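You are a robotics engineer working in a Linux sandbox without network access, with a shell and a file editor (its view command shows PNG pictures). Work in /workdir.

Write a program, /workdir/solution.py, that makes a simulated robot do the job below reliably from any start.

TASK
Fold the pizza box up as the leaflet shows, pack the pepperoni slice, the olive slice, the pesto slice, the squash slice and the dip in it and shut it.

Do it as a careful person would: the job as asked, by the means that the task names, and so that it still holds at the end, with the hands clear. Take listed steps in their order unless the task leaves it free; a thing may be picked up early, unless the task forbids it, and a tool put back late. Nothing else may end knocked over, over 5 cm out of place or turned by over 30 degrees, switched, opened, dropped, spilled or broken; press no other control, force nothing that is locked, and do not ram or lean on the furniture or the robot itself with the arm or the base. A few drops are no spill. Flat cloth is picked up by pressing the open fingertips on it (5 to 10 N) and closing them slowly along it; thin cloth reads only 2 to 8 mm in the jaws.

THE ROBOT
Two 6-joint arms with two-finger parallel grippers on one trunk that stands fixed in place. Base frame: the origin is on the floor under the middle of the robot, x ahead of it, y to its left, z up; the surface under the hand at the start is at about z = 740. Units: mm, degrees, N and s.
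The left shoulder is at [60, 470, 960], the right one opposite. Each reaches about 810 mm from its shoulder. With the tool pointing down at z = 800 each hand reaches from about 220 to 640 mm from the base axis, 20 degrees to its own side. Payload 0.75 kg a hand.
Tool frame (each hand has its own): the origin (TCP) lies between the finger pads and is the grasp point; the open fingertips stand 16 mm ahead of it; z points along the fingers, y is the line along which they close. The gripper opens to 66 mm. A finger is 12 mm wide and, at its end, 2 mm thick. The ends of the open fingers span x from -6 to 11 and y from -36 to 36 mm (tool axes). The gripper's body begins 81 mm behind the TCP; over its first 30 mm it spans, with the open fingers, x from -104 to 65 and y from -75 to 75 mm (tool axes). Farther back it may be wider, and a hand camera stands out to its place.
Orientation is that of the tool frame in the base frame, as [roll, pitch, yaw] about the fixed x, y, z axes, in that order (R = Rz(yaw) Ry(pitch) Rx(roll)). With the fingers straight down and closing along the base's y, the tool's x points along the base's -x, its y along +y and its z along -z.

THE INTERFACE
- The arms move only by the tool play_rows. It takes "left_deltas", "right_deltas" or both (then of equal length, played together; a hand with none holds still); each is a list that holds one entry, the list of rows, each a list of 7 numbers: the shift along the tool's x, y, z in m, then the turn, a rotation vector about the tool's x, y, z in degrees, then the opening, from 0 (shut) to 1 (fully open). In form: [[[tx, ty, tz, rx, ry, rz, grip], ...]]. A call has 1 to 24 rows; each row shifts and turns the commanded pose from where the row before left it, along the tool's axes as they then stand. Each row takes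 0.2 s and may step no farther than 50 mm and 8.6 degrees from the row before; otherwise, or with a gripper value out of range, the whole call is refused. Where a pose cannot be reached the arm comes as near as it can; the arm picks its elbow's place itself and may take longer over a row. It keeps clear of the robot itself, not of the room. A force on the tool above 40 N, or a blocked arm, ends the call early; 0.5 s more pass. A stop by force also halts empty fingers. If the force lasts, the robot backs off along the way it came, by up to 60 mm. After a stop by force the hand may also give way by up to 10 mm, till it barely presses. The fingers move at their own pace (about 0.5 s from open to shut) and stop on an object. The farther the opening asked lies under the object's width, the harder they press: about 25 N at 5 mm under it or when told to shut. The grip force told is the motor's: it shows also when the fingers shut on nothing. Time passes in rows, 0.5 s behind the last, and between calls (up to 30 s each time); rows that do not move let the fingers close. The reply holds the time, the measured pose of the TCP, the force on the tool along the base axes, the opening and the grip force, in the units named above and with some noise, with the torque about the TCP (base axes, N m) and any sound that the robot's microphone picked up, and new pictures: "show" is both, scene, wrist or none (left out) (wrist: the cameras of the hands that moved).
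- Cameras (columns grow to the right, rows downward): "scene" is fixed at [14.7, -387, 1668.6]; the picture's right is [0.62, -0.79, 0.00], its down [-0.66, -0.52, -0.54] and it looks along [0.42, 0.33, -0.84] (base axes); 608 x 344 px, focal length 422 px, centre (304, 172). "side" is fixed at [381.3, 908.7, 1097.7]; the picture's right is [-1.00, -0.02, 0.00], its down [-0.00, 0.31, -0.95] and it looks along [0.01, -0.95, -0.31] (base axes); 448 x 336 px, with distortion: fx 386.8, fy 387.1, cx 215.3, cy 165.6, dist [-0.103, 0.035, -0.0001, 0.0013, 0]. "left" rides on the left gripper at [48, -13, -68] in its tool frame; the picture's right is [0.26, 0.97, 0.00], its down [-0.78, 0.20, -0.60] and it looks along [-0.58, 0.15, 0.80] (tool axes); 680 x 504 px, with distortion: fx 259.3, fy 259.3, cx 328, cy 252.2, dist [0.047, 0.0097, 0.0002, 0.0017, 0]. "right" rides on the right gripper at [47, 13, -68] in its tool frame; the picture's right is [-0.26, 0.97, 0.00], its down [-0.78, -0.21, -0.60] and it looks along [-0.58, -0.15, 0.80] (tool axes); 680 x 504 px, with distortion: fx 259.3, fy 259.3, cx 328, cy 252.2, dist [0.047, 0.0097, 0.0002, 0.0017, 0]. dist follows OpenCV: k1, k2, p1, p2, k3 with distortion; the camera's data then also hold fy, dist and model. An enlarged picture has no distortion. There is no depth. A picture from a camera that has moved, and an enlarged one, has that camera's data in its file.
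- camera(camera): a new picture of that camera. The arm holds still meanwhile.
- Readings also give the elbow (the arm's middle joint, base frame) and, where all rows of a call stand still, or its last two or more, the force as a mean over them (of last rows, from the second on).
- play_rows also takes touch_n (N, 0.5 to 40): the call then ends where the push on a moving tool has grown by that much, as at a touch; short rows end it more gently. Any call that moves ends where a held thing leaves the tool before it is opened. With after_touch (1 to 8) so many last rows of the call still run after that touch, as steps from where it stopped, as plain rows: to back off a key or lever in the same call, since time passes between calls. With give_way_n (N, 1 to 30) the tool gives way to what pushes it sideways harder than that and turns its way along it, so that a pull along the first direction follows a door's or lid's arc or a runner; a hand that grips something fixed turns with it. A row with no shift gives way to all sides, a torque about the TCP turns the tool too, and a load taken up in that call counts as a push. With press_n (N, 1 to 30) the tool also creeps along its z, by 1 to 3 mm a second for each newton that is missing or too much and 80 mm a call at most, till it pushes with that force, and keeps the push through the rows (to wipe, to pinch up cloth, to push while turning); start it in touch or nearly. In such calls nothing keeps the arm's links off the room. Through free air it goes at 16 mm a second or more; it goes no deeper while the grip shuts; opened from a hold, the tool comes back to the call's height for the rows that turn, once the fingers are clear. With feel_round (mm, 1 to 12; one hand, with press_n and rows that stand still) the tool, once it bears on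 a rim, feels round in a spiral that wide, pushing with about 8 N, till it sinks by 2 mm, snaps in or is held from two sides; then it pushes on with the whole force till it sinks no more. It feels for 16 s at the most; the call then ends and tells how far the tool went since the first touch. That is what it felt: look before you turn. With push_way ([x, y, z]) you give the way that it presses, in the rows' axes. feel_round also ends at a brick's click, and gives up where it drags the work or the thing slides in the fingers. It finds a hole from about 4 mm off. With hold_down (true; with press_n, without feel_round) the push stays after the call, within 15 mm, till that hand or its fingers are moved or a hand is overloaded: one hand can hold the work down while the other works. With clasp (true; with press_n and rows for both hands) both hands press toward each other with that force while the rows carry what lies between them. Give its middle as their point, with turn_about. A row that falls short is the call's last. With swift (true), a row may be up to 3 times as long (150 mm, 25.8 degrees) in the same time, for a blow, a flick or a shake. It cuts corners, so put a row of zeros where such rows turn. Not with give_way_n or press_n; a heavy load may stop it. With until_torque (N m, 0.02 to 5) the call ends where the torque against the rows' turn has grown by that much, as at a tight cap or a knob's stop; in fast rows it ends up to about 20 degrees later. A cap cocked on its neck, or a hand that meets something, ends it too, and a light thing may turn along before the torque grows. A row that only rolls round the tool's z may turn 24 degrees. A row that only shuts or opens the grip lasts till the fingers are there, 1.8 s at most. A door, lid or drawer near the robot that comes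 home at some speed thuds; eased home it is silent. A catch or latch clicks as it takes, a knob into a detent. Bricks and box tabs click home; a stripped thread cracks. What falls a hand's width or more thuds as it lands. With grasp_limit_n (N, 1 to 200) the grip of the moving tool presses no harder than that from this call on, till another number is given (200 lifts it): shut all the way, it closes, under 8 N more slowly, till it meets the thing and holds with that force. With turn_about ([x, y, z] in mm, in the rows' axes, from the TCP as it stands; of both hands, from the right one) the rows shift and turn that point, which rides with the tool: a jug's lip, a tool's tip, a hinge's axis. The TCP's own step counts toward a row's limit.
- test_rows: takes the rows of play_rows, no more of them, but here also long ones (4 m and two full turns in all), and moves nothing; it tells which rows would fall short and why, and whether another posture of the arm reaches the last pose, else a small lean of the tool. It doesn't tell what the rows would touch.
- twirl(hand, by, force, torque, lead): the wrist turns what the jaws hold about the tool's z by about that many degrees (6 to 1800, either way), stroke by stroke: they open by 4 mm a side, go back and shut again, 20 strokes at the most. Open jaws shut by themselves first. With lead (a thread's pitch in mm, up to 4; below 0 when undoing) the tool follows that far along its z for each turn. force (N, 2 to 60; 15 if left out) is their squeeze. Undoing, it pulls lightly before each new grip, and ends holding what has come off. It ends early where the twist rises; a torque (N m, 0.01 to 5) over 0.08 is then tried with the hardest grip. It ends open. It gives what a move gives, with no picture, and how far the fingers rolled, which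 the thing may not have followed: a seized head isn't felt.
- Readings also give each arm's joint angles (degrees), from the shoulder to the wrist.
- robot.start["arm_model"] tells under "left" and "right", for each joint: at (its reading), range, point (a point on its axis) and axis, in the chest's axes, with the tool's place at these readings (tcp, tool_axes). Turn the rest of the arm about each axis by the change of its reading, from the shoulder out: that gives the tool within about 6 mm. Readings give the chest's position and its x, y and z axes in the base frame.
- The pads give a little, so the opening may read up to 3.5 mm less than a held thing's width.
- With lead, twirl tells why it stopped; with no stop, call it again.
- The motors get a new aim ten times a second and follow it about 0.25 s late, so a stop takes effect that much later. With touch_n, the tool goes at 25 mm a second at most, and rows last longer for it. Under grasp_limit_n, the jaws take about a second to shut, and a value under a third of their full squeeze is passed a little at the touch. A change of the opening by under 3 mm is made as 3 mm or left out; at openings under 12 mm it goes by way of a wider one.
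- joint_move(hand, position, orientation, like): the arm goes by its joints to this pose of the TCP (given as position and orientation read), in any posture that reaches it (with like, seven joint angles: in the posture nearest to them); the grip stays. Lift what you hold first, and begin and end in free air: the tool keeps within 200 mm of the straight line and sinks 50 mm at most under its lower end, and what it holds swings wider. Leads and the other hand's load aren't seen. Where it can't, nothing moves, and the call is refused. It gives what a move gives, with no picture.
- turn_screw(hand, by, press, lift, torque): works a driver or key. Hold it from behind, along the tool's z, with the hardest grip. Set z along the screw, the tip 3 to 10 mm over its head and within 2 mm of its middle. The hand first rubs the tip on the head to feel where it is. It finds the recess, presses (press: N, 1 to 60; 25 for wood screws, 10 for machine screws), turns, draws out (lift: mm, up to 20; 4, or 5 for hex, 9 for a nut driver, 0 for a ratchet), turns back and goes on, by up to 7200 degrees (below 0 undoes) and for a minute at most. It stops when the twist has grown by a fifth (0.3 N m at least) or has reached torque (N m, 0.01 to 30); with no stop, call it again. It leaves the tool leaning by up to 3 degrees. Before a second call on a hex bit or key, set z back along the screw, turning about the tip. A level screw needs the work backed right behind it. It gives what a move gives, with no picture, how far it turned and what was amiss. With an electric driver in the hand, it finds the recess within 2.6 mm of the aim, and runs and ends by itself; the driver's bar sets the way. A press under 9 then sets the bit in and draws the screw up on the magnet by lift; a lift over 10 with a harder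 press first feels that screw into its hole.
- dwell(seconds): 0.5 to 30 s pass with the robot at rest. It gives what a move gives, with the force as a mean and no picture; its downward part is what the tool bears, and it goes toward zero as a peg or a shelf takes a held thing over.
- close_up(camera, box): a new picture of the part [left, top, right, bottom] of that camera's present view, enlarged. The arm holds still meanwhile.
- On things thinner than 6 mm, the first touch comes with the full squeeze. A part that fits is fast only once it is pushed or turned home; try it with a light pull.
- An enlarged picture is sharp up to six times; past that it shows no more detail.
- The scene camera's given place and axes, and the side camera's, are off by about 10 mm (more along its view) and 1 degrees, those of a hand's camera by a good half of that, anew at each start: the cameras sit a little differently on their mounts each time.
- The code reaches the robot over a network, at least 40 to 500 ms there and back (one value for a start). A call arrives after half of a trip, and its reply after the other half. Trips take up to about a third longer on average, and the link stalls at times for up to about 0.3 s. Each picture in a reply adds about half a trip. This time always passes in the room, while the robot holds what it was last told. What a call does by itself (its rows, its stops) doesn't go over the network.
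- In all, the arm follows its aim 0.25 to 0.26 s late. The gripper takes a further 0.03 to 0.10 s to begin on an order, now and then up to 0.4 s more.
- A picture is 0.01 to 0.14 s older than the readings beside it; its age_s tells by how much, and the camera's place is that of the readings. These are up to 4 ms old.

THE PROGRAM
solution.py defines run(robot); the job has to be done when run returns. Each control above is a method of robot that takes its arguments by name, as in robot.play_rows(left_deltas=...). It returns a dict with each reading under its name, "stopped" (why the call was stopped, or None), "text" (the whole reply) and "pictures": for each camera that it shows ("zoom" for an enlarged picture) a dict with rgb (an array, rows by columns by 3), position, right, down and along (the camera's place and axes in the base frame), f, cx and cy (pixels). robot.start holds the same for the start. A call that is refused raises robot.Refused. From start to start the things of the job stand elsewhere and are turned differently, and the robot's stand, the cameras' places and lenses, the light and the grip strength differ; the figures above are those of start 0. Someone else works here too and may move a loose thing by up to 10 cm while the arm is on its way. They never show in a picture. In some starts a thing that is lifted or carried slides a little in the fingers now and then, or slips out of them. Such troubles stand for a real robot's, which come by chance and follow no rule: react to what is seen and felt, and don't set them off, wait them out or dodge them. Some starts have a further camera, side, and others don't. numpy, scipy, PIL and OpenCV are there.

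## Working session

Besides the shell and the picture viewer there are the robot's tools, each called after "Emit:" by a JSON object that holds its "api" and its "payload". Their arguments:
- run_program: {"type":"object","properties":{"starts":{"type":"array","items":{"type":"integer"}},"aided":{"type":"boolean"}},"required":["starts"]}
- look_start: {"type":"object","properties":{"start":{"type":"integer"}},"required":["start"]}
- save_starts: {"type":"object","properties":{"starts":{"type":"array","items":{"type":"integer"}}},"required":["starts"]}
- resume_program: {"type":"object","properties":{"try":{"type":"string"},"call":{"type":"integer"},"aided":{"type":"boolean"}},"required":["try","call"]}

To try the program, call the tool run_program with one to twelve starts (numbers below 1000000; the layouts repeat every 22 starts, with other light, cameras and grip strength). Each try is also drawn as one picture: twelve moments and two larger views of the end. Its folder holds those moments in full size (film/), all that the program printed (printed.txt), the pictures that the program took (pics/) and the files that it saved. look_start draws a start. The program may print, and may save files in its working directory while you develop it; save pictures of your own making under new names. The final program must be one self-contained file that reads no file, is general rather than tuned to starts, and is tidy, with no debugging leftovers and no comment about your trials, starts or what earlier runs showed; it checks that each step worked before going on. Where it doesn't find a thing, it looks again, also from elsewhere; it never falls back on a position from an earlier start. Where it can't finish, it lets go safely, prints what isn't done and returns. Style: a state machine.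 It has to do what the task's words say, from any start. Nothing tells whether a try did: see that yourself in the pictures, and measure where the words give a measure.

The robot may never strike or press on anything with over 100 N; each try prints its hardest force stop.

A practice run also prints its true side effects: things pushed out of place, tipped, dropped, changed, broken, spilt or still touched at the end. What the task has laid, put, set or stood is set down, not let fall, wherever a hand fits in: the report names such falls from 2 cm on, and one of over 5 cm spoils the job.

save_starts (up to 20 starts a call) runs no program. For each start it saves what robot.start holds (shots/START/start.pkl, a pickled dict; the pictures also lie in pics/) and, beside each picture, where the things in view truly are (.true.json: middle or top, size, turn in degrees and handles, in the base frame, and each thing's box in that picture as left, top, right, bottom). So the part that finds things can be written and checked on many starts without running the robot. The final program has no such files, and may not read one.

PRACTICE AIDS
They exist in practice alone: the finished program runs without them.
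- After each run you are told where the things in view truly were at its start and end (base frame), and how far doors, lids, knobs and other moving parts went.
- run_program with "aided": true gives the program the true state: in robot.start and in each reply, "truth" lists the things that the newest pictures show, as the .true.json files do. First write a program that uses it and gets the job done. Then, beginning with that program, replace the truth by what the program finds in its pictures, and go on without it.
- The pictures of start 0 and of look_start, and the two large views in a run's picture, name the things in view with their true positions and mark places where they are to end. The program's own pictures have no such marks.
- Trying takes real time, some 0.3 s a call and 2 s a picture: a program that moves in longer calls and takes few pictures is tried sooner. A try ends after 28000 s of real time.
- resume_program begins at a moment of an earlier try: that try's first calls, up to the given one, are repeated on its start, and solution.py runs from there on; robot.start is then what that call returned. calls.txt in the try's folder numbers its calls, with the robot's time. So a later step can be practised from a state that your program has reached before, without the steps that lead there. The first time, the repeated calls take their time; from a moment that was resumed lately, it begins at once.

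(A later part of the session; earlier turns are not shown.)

```bash
cd /workdir; ls; ls dev src; wc -l src/*
```

```text
dev
pics
runs
shots
solution.py
src
start0
summ.py
dev:
an2.py
an3.py
an4.py
an5.py
an6.py
build.py
e1.py
e2.py
e3.py
e4.py
e5.py
e6.py
e7.py
ed.py
ex.py
fing.py
kin.py
lg.sh
lib0.py
mock.py
mock_x.py
mont.py
mot.py
off.py
p1.py
rect.py
t2.py
t3.py
t4.py
t5.py
t_cal.py
t_search.py
top.py
vis0.py
x1.py
x2.py
x3.py
x_cal.py
x_dev.py
x_raw.py

src:
a_geom.py
b_pic.py
c_box.py
d_arms.py
e_cal.py
f_fold.py
h_job.py
  125 src/a_geom.py
  117 src/b_pic.py
  184 src/c_box.py
  186 src/d_arms.py
   78 src/e_cal.py
  268 src/f_fold.py
  328 src/h_job.py
 1286 total
```

```bash
cd /workdir; cat src/a_geom.py src/b_pic.py src/c_box.py
```

```text
"""Fold a pizza box from its flat blank, pack four slices and a dip, and shut it.

Lengths are in mm, angles in degrees, forces in N.  The box frame has its origin
in the middle of the box's floor, u across the box, v toward the lid and z up.
"""
from collections import namedtuple
from itertools import product

import cv2
import numpy as np
from scipy.optimize import least_squares
from scipy.spatial.transform import Rotation

TABLE_Z = 740.0
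UP = np.array([0.0, 0.0, 1.0])


class Trouble(Exception):
    """A step cannot be completed."""


# ---------------------------------------------------------------- geometry

def sin(a):
    return np.sin(np.radians(a))


def cos(a):
    return np.cos(np.radians(a))


def norm(v):
    return float(np.linalg.norm(v))


def wrap(a, period=360.0):
    return (a + period / 2) % period - period / 2


def turn(vector):
    return cv2.Rodrigues(np.radians(np.asarray(vector, float)))[0]


def turn_of(matrix):
    return Rotation.from_matrix(matrix).as_rotvec(degrees=True)


def rot_x(a):
    return turn([a, 0, 0])


def rot_y(a):
    return turn([0, a, 0])


def rot_z(a):
    return turn([0, 0, a])


class Frame:
    """A rigid placement; calling it maps points from it to its parent."""

    def __init__(self, axes=np.eye(3), origin=(0, 0, 0)):
        self.axes, self.origin = np.array(axes, float), np.array(origin, float)

    def __call__(self, points):
        return np.asarray(points, float) @ self.axes.T + self.origin

    def __matmul__(self, other):
        return Frame(self.axes @ other.axes, self(other.origin))

    @property
    def inverse(self):
        return Frame(self.axes.T, -self.axes.T @ self.origin)

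    @property
    def yaw(self):
        return np.degrees(np.arctan2(self.axes[1, 0], self.axes[0, 0]))


# -------------------------------------------------------------- kinematics

UPPER_ARM = np.array([60.0, 0.0, 300.0])
FOREARM = 300.0
WRIST_TO_TCP = 199.7
TCP_TO_TIP = np.array([2.4, 0.0, 16.0])
OPEN = 66.0
FLANGE_TO_TOOL = rot_y(90)


def chain(shoulder, side, q):
    """The TCP frame, and a point and the direction of each joint's axis."""
    waist = rot_z(side * q[0])
    elbow = shoulder + waist @ rot_y(q[1]) @ UPPER_ARM
    forearm = waist @ rot_y(q[1] + q[2] - 90)
    wrist = elbow + forearm[:, 0] * FOREARM
    rolled = forearm @ rot_x(side * q[3])
    axes = rolled @ rot_y(q[4]) @ rot_x(side * q[5]) @ FLANGE_TO_TOOL
    points = np.array([shoulder, shoulder, elbow, wrist, wrist, wrist])
    ways = np.array([side * UP, waist[:, 1], waist[:, 1], side * forearm[:, 0], rolled[:, 1], side * axes[:, 2]])
    return Frame(axes, wrist + axes[:, 2] * WRIST_TO_TCP), points, ways


def joints_for(shoulder, side, tcp, like):
    """The joint angles nearest to `like` that give this TCP frame."""
    wrist = tcp([0, 0, -WRIST_TO_TCP]) - shoulder
    upper, kink = norm(UPPER_ARM), np.degrees(np.arctan2(UPPER_ARM[0], UPPER_ARM[2]))
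    waist = np.degrees(np.arctan2(wrist[1], wrist[0]))
    bend = np.degrees(np.arccos(np.clip((wrist @ wrist - upper**2 - FOREARM**2) / (2 * upper * FOREARM), -1, 1)))
    lean = np.degrees(np.arctan2(norm(wrist[:2]), wrist[2])
                      - np.arctan2(FOREARM * sin(bend), upper + FOREARM * cos(bend)))
    m = (rot_z(waist) @ rot_y(lean + bend - 90)).T @ tcp.axes @ FLANGE_TO_TOOL.T
    roll, pitch, spin = np.degrees([np.arctan2(m[1, 0], -m[2, 0]), np.arccos(np.clip(m[0, 0], -1, 1)),
                                    np.arctan2(m[0, 1], m[0, 2])])
    arm = [side * waist, lean - kink, bend + kink]
    options = (np.array(arm + [side * roll, pitch, side * spin]),
               np.array(arm + [wrap(side * roll + 180), -pitch, wrap(side * spin + 180)]))
    return min(options, key=lambda q: np.abs(q - like)[3:5].sum())


def hand_axes(facing, toward=0.0, tilt=0.0):
    """Fingers down and the camera looking to azimuth `facing`, then tilted to point to azimuth `toward`."""
    return turn(np.array([sin(toward), -cos(toward), 0]) * tilt) @ rot_z(facing) @ np.diag([-1.0, 1.0, -1.0])


# ---------------------------------------------------------------- pictures

class Picture:
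    """A camera's picture; `frame` places the camera (x right, y down, z ahead)."""

    def __init__(self, data, frame=None):
        self.rgb = cv2.GaussianBlur(np.asarray(data["rgb"], np.float32), (0, 0), 0.7)
        self.size = np.array(self.rgb.shape[1::-1])
        self.focal = np.array([data["f"], data.get("fy") or data["f"]])
        self.centre = np.array([data["cx"], data["cy"]]) - 0.5
        self.dist = np.zeros(5) if data.get("dist") is None else np.array(data["dist"], float)
        u, _, v = np.linalg.svd(np.array([data["right"], data["down"], data["along"]], float).T)
        self.frame = frame or Frame(u @ v, data["position"])
        self.blocked = np.zeros(self.rgb.shape[:2], np.uint8)

    def block_fingers(self, mount, gap):
        """Mark where the camera's own hand hides the view."""
        for finger in (-1, 1):
            solid = [[x + slope_x * back, finger * (gap / 2 + y + slope_y * back), 17 - back]
                     for back in range(0, 70, 10) for x, slope_x in ((-4, -0.34), (9, 0.21))
                     for y, slope_y in ((-1, 0.09), (3, 0.41))]
            self.block(mount.inverse(solid))

    def block(self, points):
        """Leave out what a convex solid covers; its points are given in the camera's frame."""
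        pixels = np.round(self.project(points[points[:, 2] > 10])).astype(np.int32)
        if len(pixels) > 2:
            cv2.fillConvexPoly(self.blocked, cv2.convexHull(pixels), 1)

    def project(self, points):
        """Pixels of points given in the camera's frame."""
        k1, k2, p1, p2, k3 = self.dist
        depth = np.maximum(points[..., 2], 1.0)
        x, y = np.clip(points[..., 0] / depth, -9, 9), np.clip(points[..., 1] / depth, -9, 9)
        r2 = np.minimum(x * x + y * y, 4.0)
        gain = 1 + r2 * (k1 + r2 * (k2 + r2 * k3))
        bent = [x * gain + 2 * p1 * x * y + p2 * (r2 + 2 * x * x), y * gain + p1 * (r2 + 2 * y * y) + 2 * p2 * x * y]
        return np.stack(bent, -1) * self.focal + self.centre

    def pixels(self, points):
        return self.project(self.frame.inverse(points))

    def shows(self, pixels, margin=4):
        inside = np.all((pixels > margin) & (pixels < self.size - 1 - margin), -1)
        index = np.where(inside[..., None], pixels, 0).astype(int)
        return inside & (self.blocked[index[..., 1], index[..., 0]] == 0)

    def colours(self, pixels):
        return sample(self.rgb, pixels)


def sample(image, pixels):
    pixels = pixels.astype(np.float32)
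    return cv2.remap(image, pixels[..., 0], pixels[..., 1], cv2.INTER_LINEAR, borderMode=cv2.BORDER_CONSTANT)


def strongest(score, offsets, spread):
    """Per row: the sub-pixel offset of the best score, favouring small offsets, and that score."""
    k = np.clip(np.argmax(score * np.exp(-0.5 * (offsets / spread)**2), 1), 1, len(offsets) - 2)
    a, b, c = (score[np.arange(len(k)), k + i] for i in (-1, 0, 1))
    return offsets[k] + (offsets[1] - offsets[0]) * np.clip(0.5 * (a - c) / (a - 2 * b + c - 1e-6), -1, 1), b


def robust_step(residual, x, spread, noise):
    """One Gauss-Newton step with a zero-mean prior; returns the new x and its information matrix."""
    r = residual(x)
    jacobian = np.stack([(residual(x + 0.01 * e) - r) / 0.01 for e in np.eye(len(x))], 1)
    weight = 1 / (1 + (r / (2 * noise))**2) / (3 * noise**2)
    prior = np.diag(1 / np.asarray(spread, float)**2)
    information = jacobian.T @ (jacobian * weight[:, None]) + prior
    return x - np.linalg.solve(information, jacobian.T @ (weight * r) + prior @ x), information


def fingertip_edges():
    """Points on the open fingertips' outline, and its direction there, in the TCP frame."""
    back = np.arange(2.0, 27.0, 2.0)[:, None]
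    edges = (([7.37, 35.0, 16.0], [0.21, 0.41, -1.0], back, 1), ([-2.5, 33.0, 16.0], [1.0, 0.0, 0.0], back[:8] / 2, 1),
             ([-2.5, 33.0, 16.0], [-0.34, 0.09, -1.0], back, -1))
    points, ways = [], []
    for finger in (-1, 1):
        for start, way, lengths, sense in edges:
            points.append((start + lengths * way) * [1, finger, 1])
            ways.append(np.ones_like(lengths) * way * [1, finger, 1] * sense * finger)
    return np.vstack(points), np.vstack(ways)


def fit_mount(pictures, mount):
    """Correct a hand camera's mount by its own open fingertips; returns the correction and its information."""
    points, ways = fingertip_edges()
    picture = pictures[0]
    not_finger = np.mean([np.abs(p.rgb[..., 0] - p.rgb[..., 2]) + p.rgb.mean(-1) / 2 for p in pictures], 0)

    def outline(x, where=points):
        return picture.project(corrected(mount, x).inverse(where))

    def refine(x):
        for reach in (12, 8, 5, 3, 2):
            along = outline(x, points + 0.1 * ways) - outline(x)
            normal = along[:, ::-1] * [1, -1] / np.linalg.norm(along, axis=1)[:, None]
            offsets = np.arange(-reach - 2, reach + 2.1, 0.5)
            profile = sample(not_finger, outline(x)[:, None] + offsets[:, None] * normal[:, None])
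            offset, strength = strongest(profile[:, 4:] - profile[:, :-4], offsets[2:-2], reach)
            edge = outline(x) + offset[:, None] * normal
            for _ in range(3):
                x, information = robust_step(lambda y: ((outline(y) - edge) * normal).sum(1)[strength > 4],
                                             x, [0.5] * 3 + [5] * 3, max(0.3, reach / 6))
        return strength[np.abs(offset) < 0.7].sum(), x, information

    starts = [np.array([0, 0, 0, dx, dy, 0.0]) for dx in (-8, 0, 8) for dy in (-7, 0, 7)]
    return max(map(refine, starts), key=lambda fit: fit[0])[1:]


def corrected(frame, x):
    """The frame turned about its own origin by x[:3] and shifted by x[3:], both in its parent's axes."""
    return Frame(turn(x[:3]) @ frame.axes, frame.origin + x[3:6])


# ----------------------------------------------------------------- the box

CARD = 2.4
FLOOR_Z = TABLE_Z + CARD / 2
Panel = namedtuple("Panel", "parent pivot axis outline")


def both_halves(half):
    return half + other_half(half)


def other_half(outline):
    return [(-u, v) for u, v in reversed(outline)]


SIDE = [(91.3, -93.3), (141.6, -93.3), (141.6, 93.3), (91.3, 93.3)]
FRONT_EAR = [(93.8, -152.7), (130, -152.7), (140.3, -132), (140.3, -92.8), (93.8, -92.8)]
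BACK_EAR = [(93.8, 92.8), (140.3, 92.8), (140.3, 130.5), (130.3, 150), (93.8, 150)]
WING = [(86.2, 152.3), (93, 153.5), (101, 158.5), (109, 166), (117, 176.5), (124, 188), (130.3, 200),
        (130.3, 307), (87.5, 323), (86.2, 323)]
INNER = [(33, -201), (35, -203.3), (66, -203.3), (68, -201), (85.5, -201), (88.7, -152)]
PANELS = {
    "floor": Panel(None, None, None, both_halves([(91.3, -95.7), (91.3, 95.7)])),
    "far side": Panel("floor", (91.3, 0), (0, -1), SIDE),
    "near side": Panel("floor", (-91.3, 0), (0, 1), other_half(SIDE)),
    "far front ear": Panel("far side", (117, -92.8), (-1, 0), FRONT_EAR),
    "near front ear": Panel("near side", (-117, -92.8), (-1, 0), other_half(FRONT_EAR)),
    "far back ear": Panel("far side", (117, 92.8), (1, 0), BACK_EAR),
    "near back ear": Panel("near side", (-117, 92.8), (1, 0), other_half(BACK_EAR)),
    "front wall": Panel("floor", (0, -95.7), (-1, 0), both_halves([(92.3, -146.2), (92.3, -95.7)])),
    "wall top": Panel("front wall", (0, -146.2), (-1, 0), both_halves([(89, -152), (89, -146.2)])),
    "inner wall": Panel("wall top", (0, -152), (-1, 0), both_halves(INNER)),
    "back wall": Panel("floor", (0, 95.7), (1, 0), both_halves([(91.7, 95.7), (91.7, 146.5)])),
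    "lid": Panel("back wall", (0, 146.5), (1, 0), both_halves([(87.5, 146.5), (87.5, 329.5)])),
    "far wing": Panel("lid", (86.2, 238), (0, -1), WING),
    "near wing": Panel("lid", (-86.2, 238), (0, 1), other_half(WING)),
    "lid flap": Panel("lid", (0, 329.5), (1, 0), both_halves([(82.3, 329.5), (71.3, 372.5)])),
}


def rim(outline, spacing=5.0):
    """Points round an outline, and the unit direction of the outline at each."""
    corners = np.array([(u, v, 0.0) for u, v in outline])
    points, ways = [], []
    for a, b in zip(corners, np.roll(corners, -1, 0)):
        count = max(1, int(norm(b - a) / spacing))
        points.append(a + (b - a) * (np.arange(count)[:, None] + 0.5) / count)
        ways.append(np.tile((b - a) / norm(b - a), (count, 1)))
    return np.vstack(points), np.vstack(ways)


RIMS = {name: rim(panel.outline) for name, panel in PANELS.items()}
RIM_PANEL = np.concatenate([[name] * len(points) for name, (points, _) in RIMS.items()])


def panel_frames(angles):
    frames = {"floor": Frame()}
    for name, panel in PANELS.items():
        if panel.parent:
            axes, pivot = turn(np.array([*panel.axis, 0.0]) * angles.get(name, 0.0)), np.array([*panel.pivot, 0.0])
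            frames[name] = frames[panel.parent] @ Frame(axes, pivot - axes @ pivot)
    return frames


def rim_points(angles, face=0.0, along=0.0):
    """All rim points in the box frame, moved toward the inner face and along the rim by these lengths."""
    frames = panel_frames(angles)
    face = np.broadcast_to(face, len(RIM_PANEL))
    return np.vstack([frames[name](points + along * ways + face[RIM_PANEL == name, None] * UP)
                      for name, (points, ways) in RIMS.items()])


def warmth(colours):
    """Positive on card, negative on the table, near zero on the robot."""
    return (colours[..., 0] - colours[..., 2]) / (colours.sum(-1) + 30)


def card_mask(picture, view, angles):
    """Where the box covers the picture; `view` maps the box frame to the camera's."""
    mask = np.zeros(picture.size[::-1], np.uint8)
    for face in (-CARD / 2, CARD / 2):
        points = view(rim_points(angles, face))
        pixels = np.round(picture.project(points) * 8).astype(np.int32)
        for name in PANELS:
            chosen = (RIM_PANEL == name) & (points[:, 2] > 15)
            if chosen.sum() > 2:
                cv2.fillPoly(mask, [pixels[chosen]], 1, shift=3)
    return mask


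def silhouette(picture, view, angles):
    """The rim points that lie on the box's outline in this view, their face and their outward normal."""
    middle = view(rim_points(angles))
    pixels = picture.project(middle)
    along = picture.project(view(rim_points(angles, along=0.5))) - pixels
    normal = along[:, ::-1] * [1, -1] / (np.linalg.norm(along, axis=1)[:, None] + 1e-9)
    thick = picture.project(view(rim_points(angles, CARD / 2))) - pixels
    half = np.abs((thick * normal).sum(1))[:, None]
    mask = card_mask(picture, view, angles).astype(np.float32)
    covered = [sum(sample(mask, (pixels + sense * (half + d) * normal)[None])[0] for d in (2.5, 5)) > 0.3
               for sense in (1, -1)]
    normal *= np.where(covered[0], -1, 1)[:, None]
    chosen = (covered[0] != covered[1]) & picture.shows(pixels) & (middle[:, 2] > 30)
    return chosen, np.sign((thick * normal).sum(1)) * CARD / 2, normal


def card_edges(picture, pixels, normal, reach):
    """Search along each normal for card giving way to the table; returns offsets and where one was found."""
    offsets = np.arange(-reach - 4, reach + 4.1, 0.5)
    colours = picture.colours(pixels[:, None] + offsets[:, None] * normal[:, None])
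    warm, red = warmth(colours), colours[..., 0] - colours[..., 2]
    plausible = (warm[:, :-16] > 0.06) & (warm[:, 16:] < -0.015) & (colours[:, 16:, 2] > 40)
    offset, strength = strongest((red[:, 6:-10] - red[:, 10:-6]) * plausible, offsets[8:-8], reach)
    return offset, strength > 6


Sighting = namedtuple("Sighting", "place seen angles information agree expected")


def fit_box(picture, place, angles, slack, drift=(0.01, 0.01), hinges=(), reaches=(14, 8, 4, 3, 3), guess=()):
    """Fit the box's outline to a picture.

    `slack` and `drift` give the doubt (degrees, mm) in the camera's pose and in the box's place on the
    table; `hinges` maps the creases to be measured to the doubt in their angles.  `seen` in the result is
    the box's frame as this camera's hand must take it, with the hand's own small error folded in.
    """
    hinges = dict(hinges)
    spread = [slack[0]] * 3 + [slack[1]] * 3 + [drift[0], drift[1], drift[1]] + list(hinges.values())

    def state(x):
        moved = corrected(place, [0, 0, x[6], x[7], x[8], 0])
        folded = {**angles, **{name: angles.get(name, 0.0) + d for name, d in zip(hinges, x[9:])}}
        return moved, corrected(picture.frame, x).inverse @ moved, folded

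    x = np.concatenate([guess, np.zeros(len(spread) - len(guess))])
    for reach in reaches:
        _, view, folded = state(x)
        chosen, face, normal = silhouette(picture, view, folded)
        if chosen.sum() < 8:
            return None
        fixed = rim_points(angles, face)

        def outline(y):
            _, view, folded = state(y)
            return picture.project(view(rim_points(folded, face) if hinges else fixed))[chosen]

        normal = normal[chosen]
        offset, found = card_edges(picture, outline(x), normal, reach)
        edge = outline(x) + offset[:, None] * normal
        for _ in range(3):
            x, information = robust_step(lambda y: ((outline(y) - edge) * normal).sum(1)[found],
                                         x, spread, max(0.4, reach / 8))
    moved, view, folded = state(x)
    good = found & (np.abs(((outline(x) - edge) * normal).sum(1)) < 1.2)
    return Sighting(moved, picture.frame @ view, folded, information, RIM_PANEL[chosen][good], RIM_PANEL[chosen])


def best_fit(fits):
    return max(filter(None, fits), key=lambda s: len(s.agree) - 0.3 * len(s.expected), default=None)


def search_blank(picture):
    """The place on the table at which the flat blank best matches this picture."""
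    cell, half = 5.0, 80
    xs, ys = np.arange(-150, 950, cell), np.arange(-560, 660, cell)
    ground = picture.frame.inverse(np.stack(np.broadcast_arrays(xs[None], ys[:, None], TABLE_Z), -1))
    pixels = picture.project(ground)
    warm = warmth(picture.colours(pixels)) * (picture.shows(pixels) & (ground[..., 2] > 50))
    evidence = (warm > 0.07) * 1.0 - (warm < -0.03) * 1.5
    best = (-np.inf, None)
    for yaw in range(-60, 61, 4):
        shape = np.zeros((2 * half + 1,) * 2, np.uint8)
        for panel in PANELS.values():
            corners = np.array(panel.outline) @ rot_z(yaw)[:2, :2].T / cell + half
            cv2.fillPoly(shape, [np.round(corners).astype(np.int32)], 1)
        ring = cv2.dilate(shape, np.ones((13, 13), np.uint8)) - shape
        score = cv2.filter2D(evidence, -1, shape - 1.5 * ring, borderType=cv2.BORDER_CONSTANT)
        score[:, (xs < 230) | (xs > 620)] = score[np.abs(ys) > 220] = -np.inf
        row, column = np.unravel_index(np.argmax(score), score.shape)
        if score[row, column] > best[0]:
            best = score[row, column], Frame(rot_z(yaw), [xs[column], ys[row], FLOOR_Z])
    return best[1]
```

```bash
cd /workdir; cat src/d_arms.py src/e_cal.py
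```

```text
# ---------------------------------------------------------------- the arms

STIFFNESS = np.radians([43.0, 265.0, 227.0, 78.0, 37.0, 10.4])  # N m per degree
SAG = np.array([0.0, -0.92, -0.57, 0.0, 0.05, 0.0])  # degrees to aim past a joint's goal for its load
FRICTION = np.array([0.06, 0.7, 0.44, 0.2, 0.25, 0.3])  # degrees by which a moving joint trails
MOVING_JOINTS = [0, 1, 3, 4, 5, 6]
Way = namedtuple("Way", "tip axes jaw load contact")


def way(point, axes, gap=OPEN, finger=0, load=(0, 0, 0), jaw=None):
    """A waypoint: one fingertip (+1, -1; 0 is their middle) is at `point` and pushes with `load`."""
    point = np.array(point, float)
    return Way(point - finger * gap / 2 * axes[:, 1], axes, gap if jaw is None else jaw, np.array(load, float), point)


def between(a, b, share):
    mixed = [x + (y - x) * share for x, y in zip(a, b)]
    mixed[1] = a.axes @ turn(turn_of(a.axes.T @ b.axes) * share)
    return Way(*mixed)


def raised(target, height):
    """The waypoint without load, at this height or its own if that is greater."""
    return way([*target.tip[:2], max(target.tip[2], height)], target.axes, target.jaw)


def read_frame(reply, hand):
    axes = Rotation.from_euler("xyz", reply[hand + "_orientation"], degrees=True).as_matrix()
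    return Frame(axes, reply[hand + "_position"])


class Arm:
    """One arm, with the offsets of its joints, and aims that allow for their friction and give."""

    def __init__(self, name, start):
        self.name, self.side = name, -1.0 if name == "left" else 1.0
        model = start["arm_model"][name]
        self.shoulder = np.array(start["chest position"]) + model["point"][1]
        self.limits = np.array(model["range"])[MOVING_JOINTS].T + [[1], [-1]]
        self.offsets, self.sense, self.lever = np.zeros(6), np.zeros(6), np.ones(6)
        self.lag = np.stack([SAG, FRICTION], 1)
        self.doubt = [np.diag([0.2**2, (0.4 * friction)**2]) for friction in FRICTION]
        self.mount = read_frame(start, name).inverse @ Picture(start["pictures"][name]).frame
        self.read(start)
        self.command = read_frame(start, name)
        self.wanted = self.joints
        self.goal = way(self.tip(), self.tcp.axes, self.gap)

    def read(self, reply):
        told = np.array(reply[self.name + "_joint angles"])[MOVING_JOINTS]
        self.joints = joints_for(self.shoulder, self.side, read_frame(reply, self.name), told)
        self.gap, self.squeeze = reply[self.name + "_gripper_width"], reply[self.name + "_grip_force"]

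    def chain(self, joints):
        return chain(self.shoulder, self.side, joints)

    @property
    def tcp(self):
        return self.chain(self.joints + self.offsets)[0]

    def tip(self, finger=0):
        return self.tcp(TCP_TO_TIP + [0, finger * self.gap / 2, 0])

    def solve(self, target):
        tcp = Frame(target.axes, target.tip - target.axes @ TCP_TO_TIP)
        return np.clip(joints_for(self.shoulder, self.side, tcp, self.wanted + self.offsets) - self.offsets, *self.limits)

    def way_at(self, joints, jaw):
        tcp = self.chain(joints + self.offsets)[0]
        return way(tcp(TCP_TO_TIP), tcp.axes, jaw)

    def aim(self, target):
        """The pose to command so that the hand gets to this waypoint."""
        joints = self.solve(target)
        _, points, ways = self.chain(joints + self.offsets)
        torque, before = ((np.cross(w.contact - points, w.load) * ways).sum(1) / 1000 for w in (target, self.goal))
        moving = np.abs(joints - self.wanted).max() > 0.02
        self.sense = np.clip(self.sense + (joints - self.wanted if moving else (torque - before) / STIFFNESS) / 0.25, -1, 1)
        self.wanted, self.goal = joints, target
        self.lever[1] = norm((points[3] - self.shoulder)[:2]) / 400
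        lag = self.lever * (self.lag[:, 0] + self.lag[:, 1] * self.sense)
        return self.chain(np.clip(joints + lag + torque / STIFFNESS, *self.limits))[0]

    def learn(self):
        """Refine each joint's sag and friction from where the arm came to rest in free air."""
        error = self.wanted - self.joints
        for k in np.flatnonzero(np.abs(self.sense) == 1):
            effect, doubt = self.lever[k] * np.array([1, self.sense[k]]), self.doubt[k] + np.diag([0.1**2, 0])
            gain = doubt @ effect / (effect @ doubt @ effect + 0.1**2)
            self.lag[k] += gain * np.clip(error[k], -1, 1)
            self.doubt[k] = doubt - np.outer(gain, effect @ doubt)
        self.sense = np.where(np.abs(error) > 0.06, np.sign(error), self.sense)

    @property
    def miss(self):
        return norm(self.tip() - self.goal.tip)

    def row(self, pose, jaw):
        step = self.command.inverse @ pose
        self.command = pose
        return [float(x) for x in (*step.origin / 1000, *turn_of(step.axes), np.clip(jaw / OPEN, 0, 1))]


class Rig:
    """Both arms and the cameras."""

    def __init__(self, robot):
        self.robot = robot
        self.left, self.right = Arm("left", robot.start), Arm("right", robot.start)
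        self.arms = {"left": self.left, "right": self.right}

    def take(self, reply):
        for arm in self.arms.values():
            arm.read(reply)
        return reply

    def move(self, paths, step=25.0, swing=6.0, rest=0, by_joints=False, **options):
        """Move arms through lists of waypoints (`paths` maps arm to list), the lists in step with each other."""
        poses = {arm: [(arm.command, arm.goal.jaw)] for arm in paths}
        for k in range(max(map(len, paths.values()))):
            legs = {arm: (arm.goal, path[min(k, len(path) - 1)], arm.wanted) for arm, path in paths.items()}
            count = max(max(norm(b.tip - a.tip) / step, norm(turn_of(a.axes.T @ b.axes)) / swing, norm(b.load - a.load) / 5,
                            np.abs(arm.solve(b) - joints).max() / 8 * by_joints, 1) for arm, (a, b, joints) in legs.items())
            count = int(np.ceil(count - 1e-6))
            for arm, (a, b, joints) in legs.items():
                end = arm.solve(b)
                for share in np.arange(1, count + 1) / count:
                    target = between(a, b, share)
                    if by_joints and share < 1:
                        target = arm.way_at(joints + (end - joints) * share, target.jaw)
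                    poses[arm].append((arm.aim(target), target.jaw))
        return self.play(poses, rest, options)

    def play(self, poses, rest, options):
        rows = {arm: [] for arm in poses}
        for k in range(1, len(next(iter(poses.values())))):
            steps = {arm: path[k - 1][0].inverse @ path[k][0] for arm, path in poses.items()}
            count = int(max(max(norm(s.origin) / 48, norm(turn_of(s.axes)) / 8.4) for s in steps.values())) + 1
            for arm, s in steps.items():
                for share in np.arange(1, count + 1) / count:
                    pose = poses[arm][k - 1][0] @ Frame(turn(turn_of(s.axes) * share), s.origin * share)
                    rows[arm].append(arm.row(pose, poses[arm][k][1]))
        for path in rows.values():
            path += [[0.0] * 6 + path[-1][6:]] * rest
        for k in range(0, len(next(iter(rows.values()))), 24):
            deltas = {arm.name + "_deltas": [path[k:k + 24]] for arm, path in rows.items()}
            reply = self.take(self.robot.play_rows(**deltas, **options))
            if reply["stopped"] or "out of reach" in reply["text"]:
                raise Trouble(f"a move was cut short: {reply['stopped'] or 'out of reach'}")
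        return reply

    def jump(self, arm, target):
        """Go to a waypoint in free air by a move that also sets the commanded pose anew."""
        arm.wanted, arm.sense = arm.solve(target), np.zeros(6)
        arm.command = arm.aim(target)
        angles = Rotation.from_matrix(arm.command.axes).as_euler("xyz", degrees=True)
        self.take(self.robot.joint_move(hand=arm.name, position=arm.command.origin.tolist(), orientation=angles.tolist(),
                                        like=np.insert(arm.wanted, 2, 0).tolist()))

    def travel(self, targets, height=100.0):
        """Take hands (`targets` maps arm to waypoint) up to a clear height, across and down."""
        paths = {}
        for arm, target in targets.items():
            top = TABLE_Z + height
            paths[arm] = [raised(arm.goal, top), raised(target, top), target]
        self.move(paths, step=40, swing=8, rest=1, by_joints=True)
        self.check(*targets)

    def check(self, *arms):
        for arm in arms:
            if arm.miss > 25:
                raise Trouble(f"the {arm.name} hand did not get to its place")
            arm.learn()

    def settle(self, arm, within=1.0):
        for _ in range(3):
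            if arm.miss > within:
                self.move({arm: [arm.goal]}, rest=1)
                self.check(arm)

    def look(self, arm):
        picture = Picture(self.robot.camera(camera=arm.name)["pictures"][arm.name], arm.tcp @ arm.mount)
        picture.block_fingers(arm.mount, arm.gap)
        return picture


# ------------------------------------------------------------- calibration

# Left-hand views of the blank: x, y, height, facing, tilted toward, tilt.  The right hand's are mirrored.
SURVEY = ((290, 40, 290, 0, 0, 0), (330, 130, 110, -45, 150, 15), (420, 230, 130, -100, -30, 15),
          (320, 250, 140, -70, 60, 25), (480, 130, 100, -125, -50, 20), (400, 30, 120, 60, -80, 25))
PARKED = (330, 330, 200, -20, 0, 0)


def station(arm, x, y, height, facing, toward, tilt):
    mirror = -arm.side
    return way([x, mirror * y, TABLE_Z + height], hand_axes(mirror * facing, mirror * toward, tilt))


class Survey:
    """Views of the flat blank, which give the joints' offsets, the cameras' mounts and the blank's place."""

    def __init__(self, arms, place):
        self.arms, self.views, self.rough, self.place = arms, [], place, place
        self.given = {arm: arm.mount for arm in arms}
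        self.mounts = {arm: (np.zeros(6), np.diag(1 / np.square([0.5] * 3 + [5.0] * 3))) for arm in arms}
        self.x = np.zeros(3 + 12 * len(arms))

    def add(self, arm, joints, picture):
        self.views.append([arm, joints, picture, None])
        self.mounts[arm] = fit_mount([p for a, _, p, _ in self.views if a is arm], self.given[arm])
        self.match(self.views[-1], 4.0)
        self.solve()

    def match(self, view, doubt):
        arm, joints, picture, _ = view
        picture.frame = arm.chain(joints + arm.offsets)[0] @ arm.mount
        starts = [(self.place, guess) for guess in np.vstack([np.zeros(3), np.eye(3) * doubt, -np.eye(3) * doubt])]
        fit = best_fit(fit_box(picture, place, {}, (4, 15), reaches=(30, 20, 12, 8, 4, 3, 3), guess=guess)
                       for place, guess in starts + [(search_blank(picture), ())])
        view[3] = None
        if fit and len(fit.agree) > max(40, len(fit.expected) / 2):
            noise = np.linalg.inv(fit.information)[:6, :6] + np.diag(np.square([0.12] * 3 + [0.6] * 3))
            view[3] = fit.seen.inverse @ picture.frame, np.linalg.cholesky(np.linalg.inv(noise)).T

    def unpack(self, x):
        own = {arm: x[3 + 12 * k:15 + 12 * k] for k, arm in enumerate(self.arms)}
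        return own, corrected(self.rough, [0, 0, *x[:3], 0])

    def misfits(self, x):
        """How far each view lies from the model, in units of its own noise."""
        own, place = self.unpack(x)
        rows = []
        for arm, joints, _, (in_box, weight) in (view for view in self.views if view[3]):
            camera = arm.chain(joints + own[arm][:6])[0] @ corrected(self.given[arm], own[arm][6:])
            found = place @ in_box
            rows.append(weight @ np.concatenate([turn_of(camera.axes @ found.axes.T), camera.origin - found.origin]))
        return np.reshape(rows, (-1, 6))

    def solve(self):
        def residual(x, trust):
            terms = [x[:3] / [3, 20, 20], (self.misfits(x) * trust[:, None]).ravel()]
            for arm, y in self.unpack(x)[0].items():
                terms += [y[:6] / 2.5, np.linalg.cholesky(self.mounts[arm][1]).T @ (y[6:] - self.mounts[arm][0])]
            return np.concatenate(terms)

        for tolerance in (30, 6, 2, 2):
            trust = 1 / np.sqrt(1 + np.mean(self.misfits(self.x)**2, 1) / tolerance**2)
            self.x = least_squares(residual, self.x, args=(trust,), method="lm", max_nfev=80).x
        own, self.place = self.unpack(self.x)
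        for arm, y in own.items():
            arm.offsets, arm.mount = y[:6], corrected(self.given[arm], y[6:])
            arm.goal = arm.way_at(arm.wanted, arm.goal.jaw)

    def finish(self):
        """Match all views anew; returns how many of each arm's views agree with the result."""
        for view in self.views:
            self.match(view, 1.0)
        self.solve()
        good = np.mean(self.misfits(self.x)**2, 1) < 6
        owners = [view[0] for view in self.views if view[3]]
        return {arm: sum(ok for ok, owner in zip(good, owners) if owner is arm) for arm in self.arms}
```

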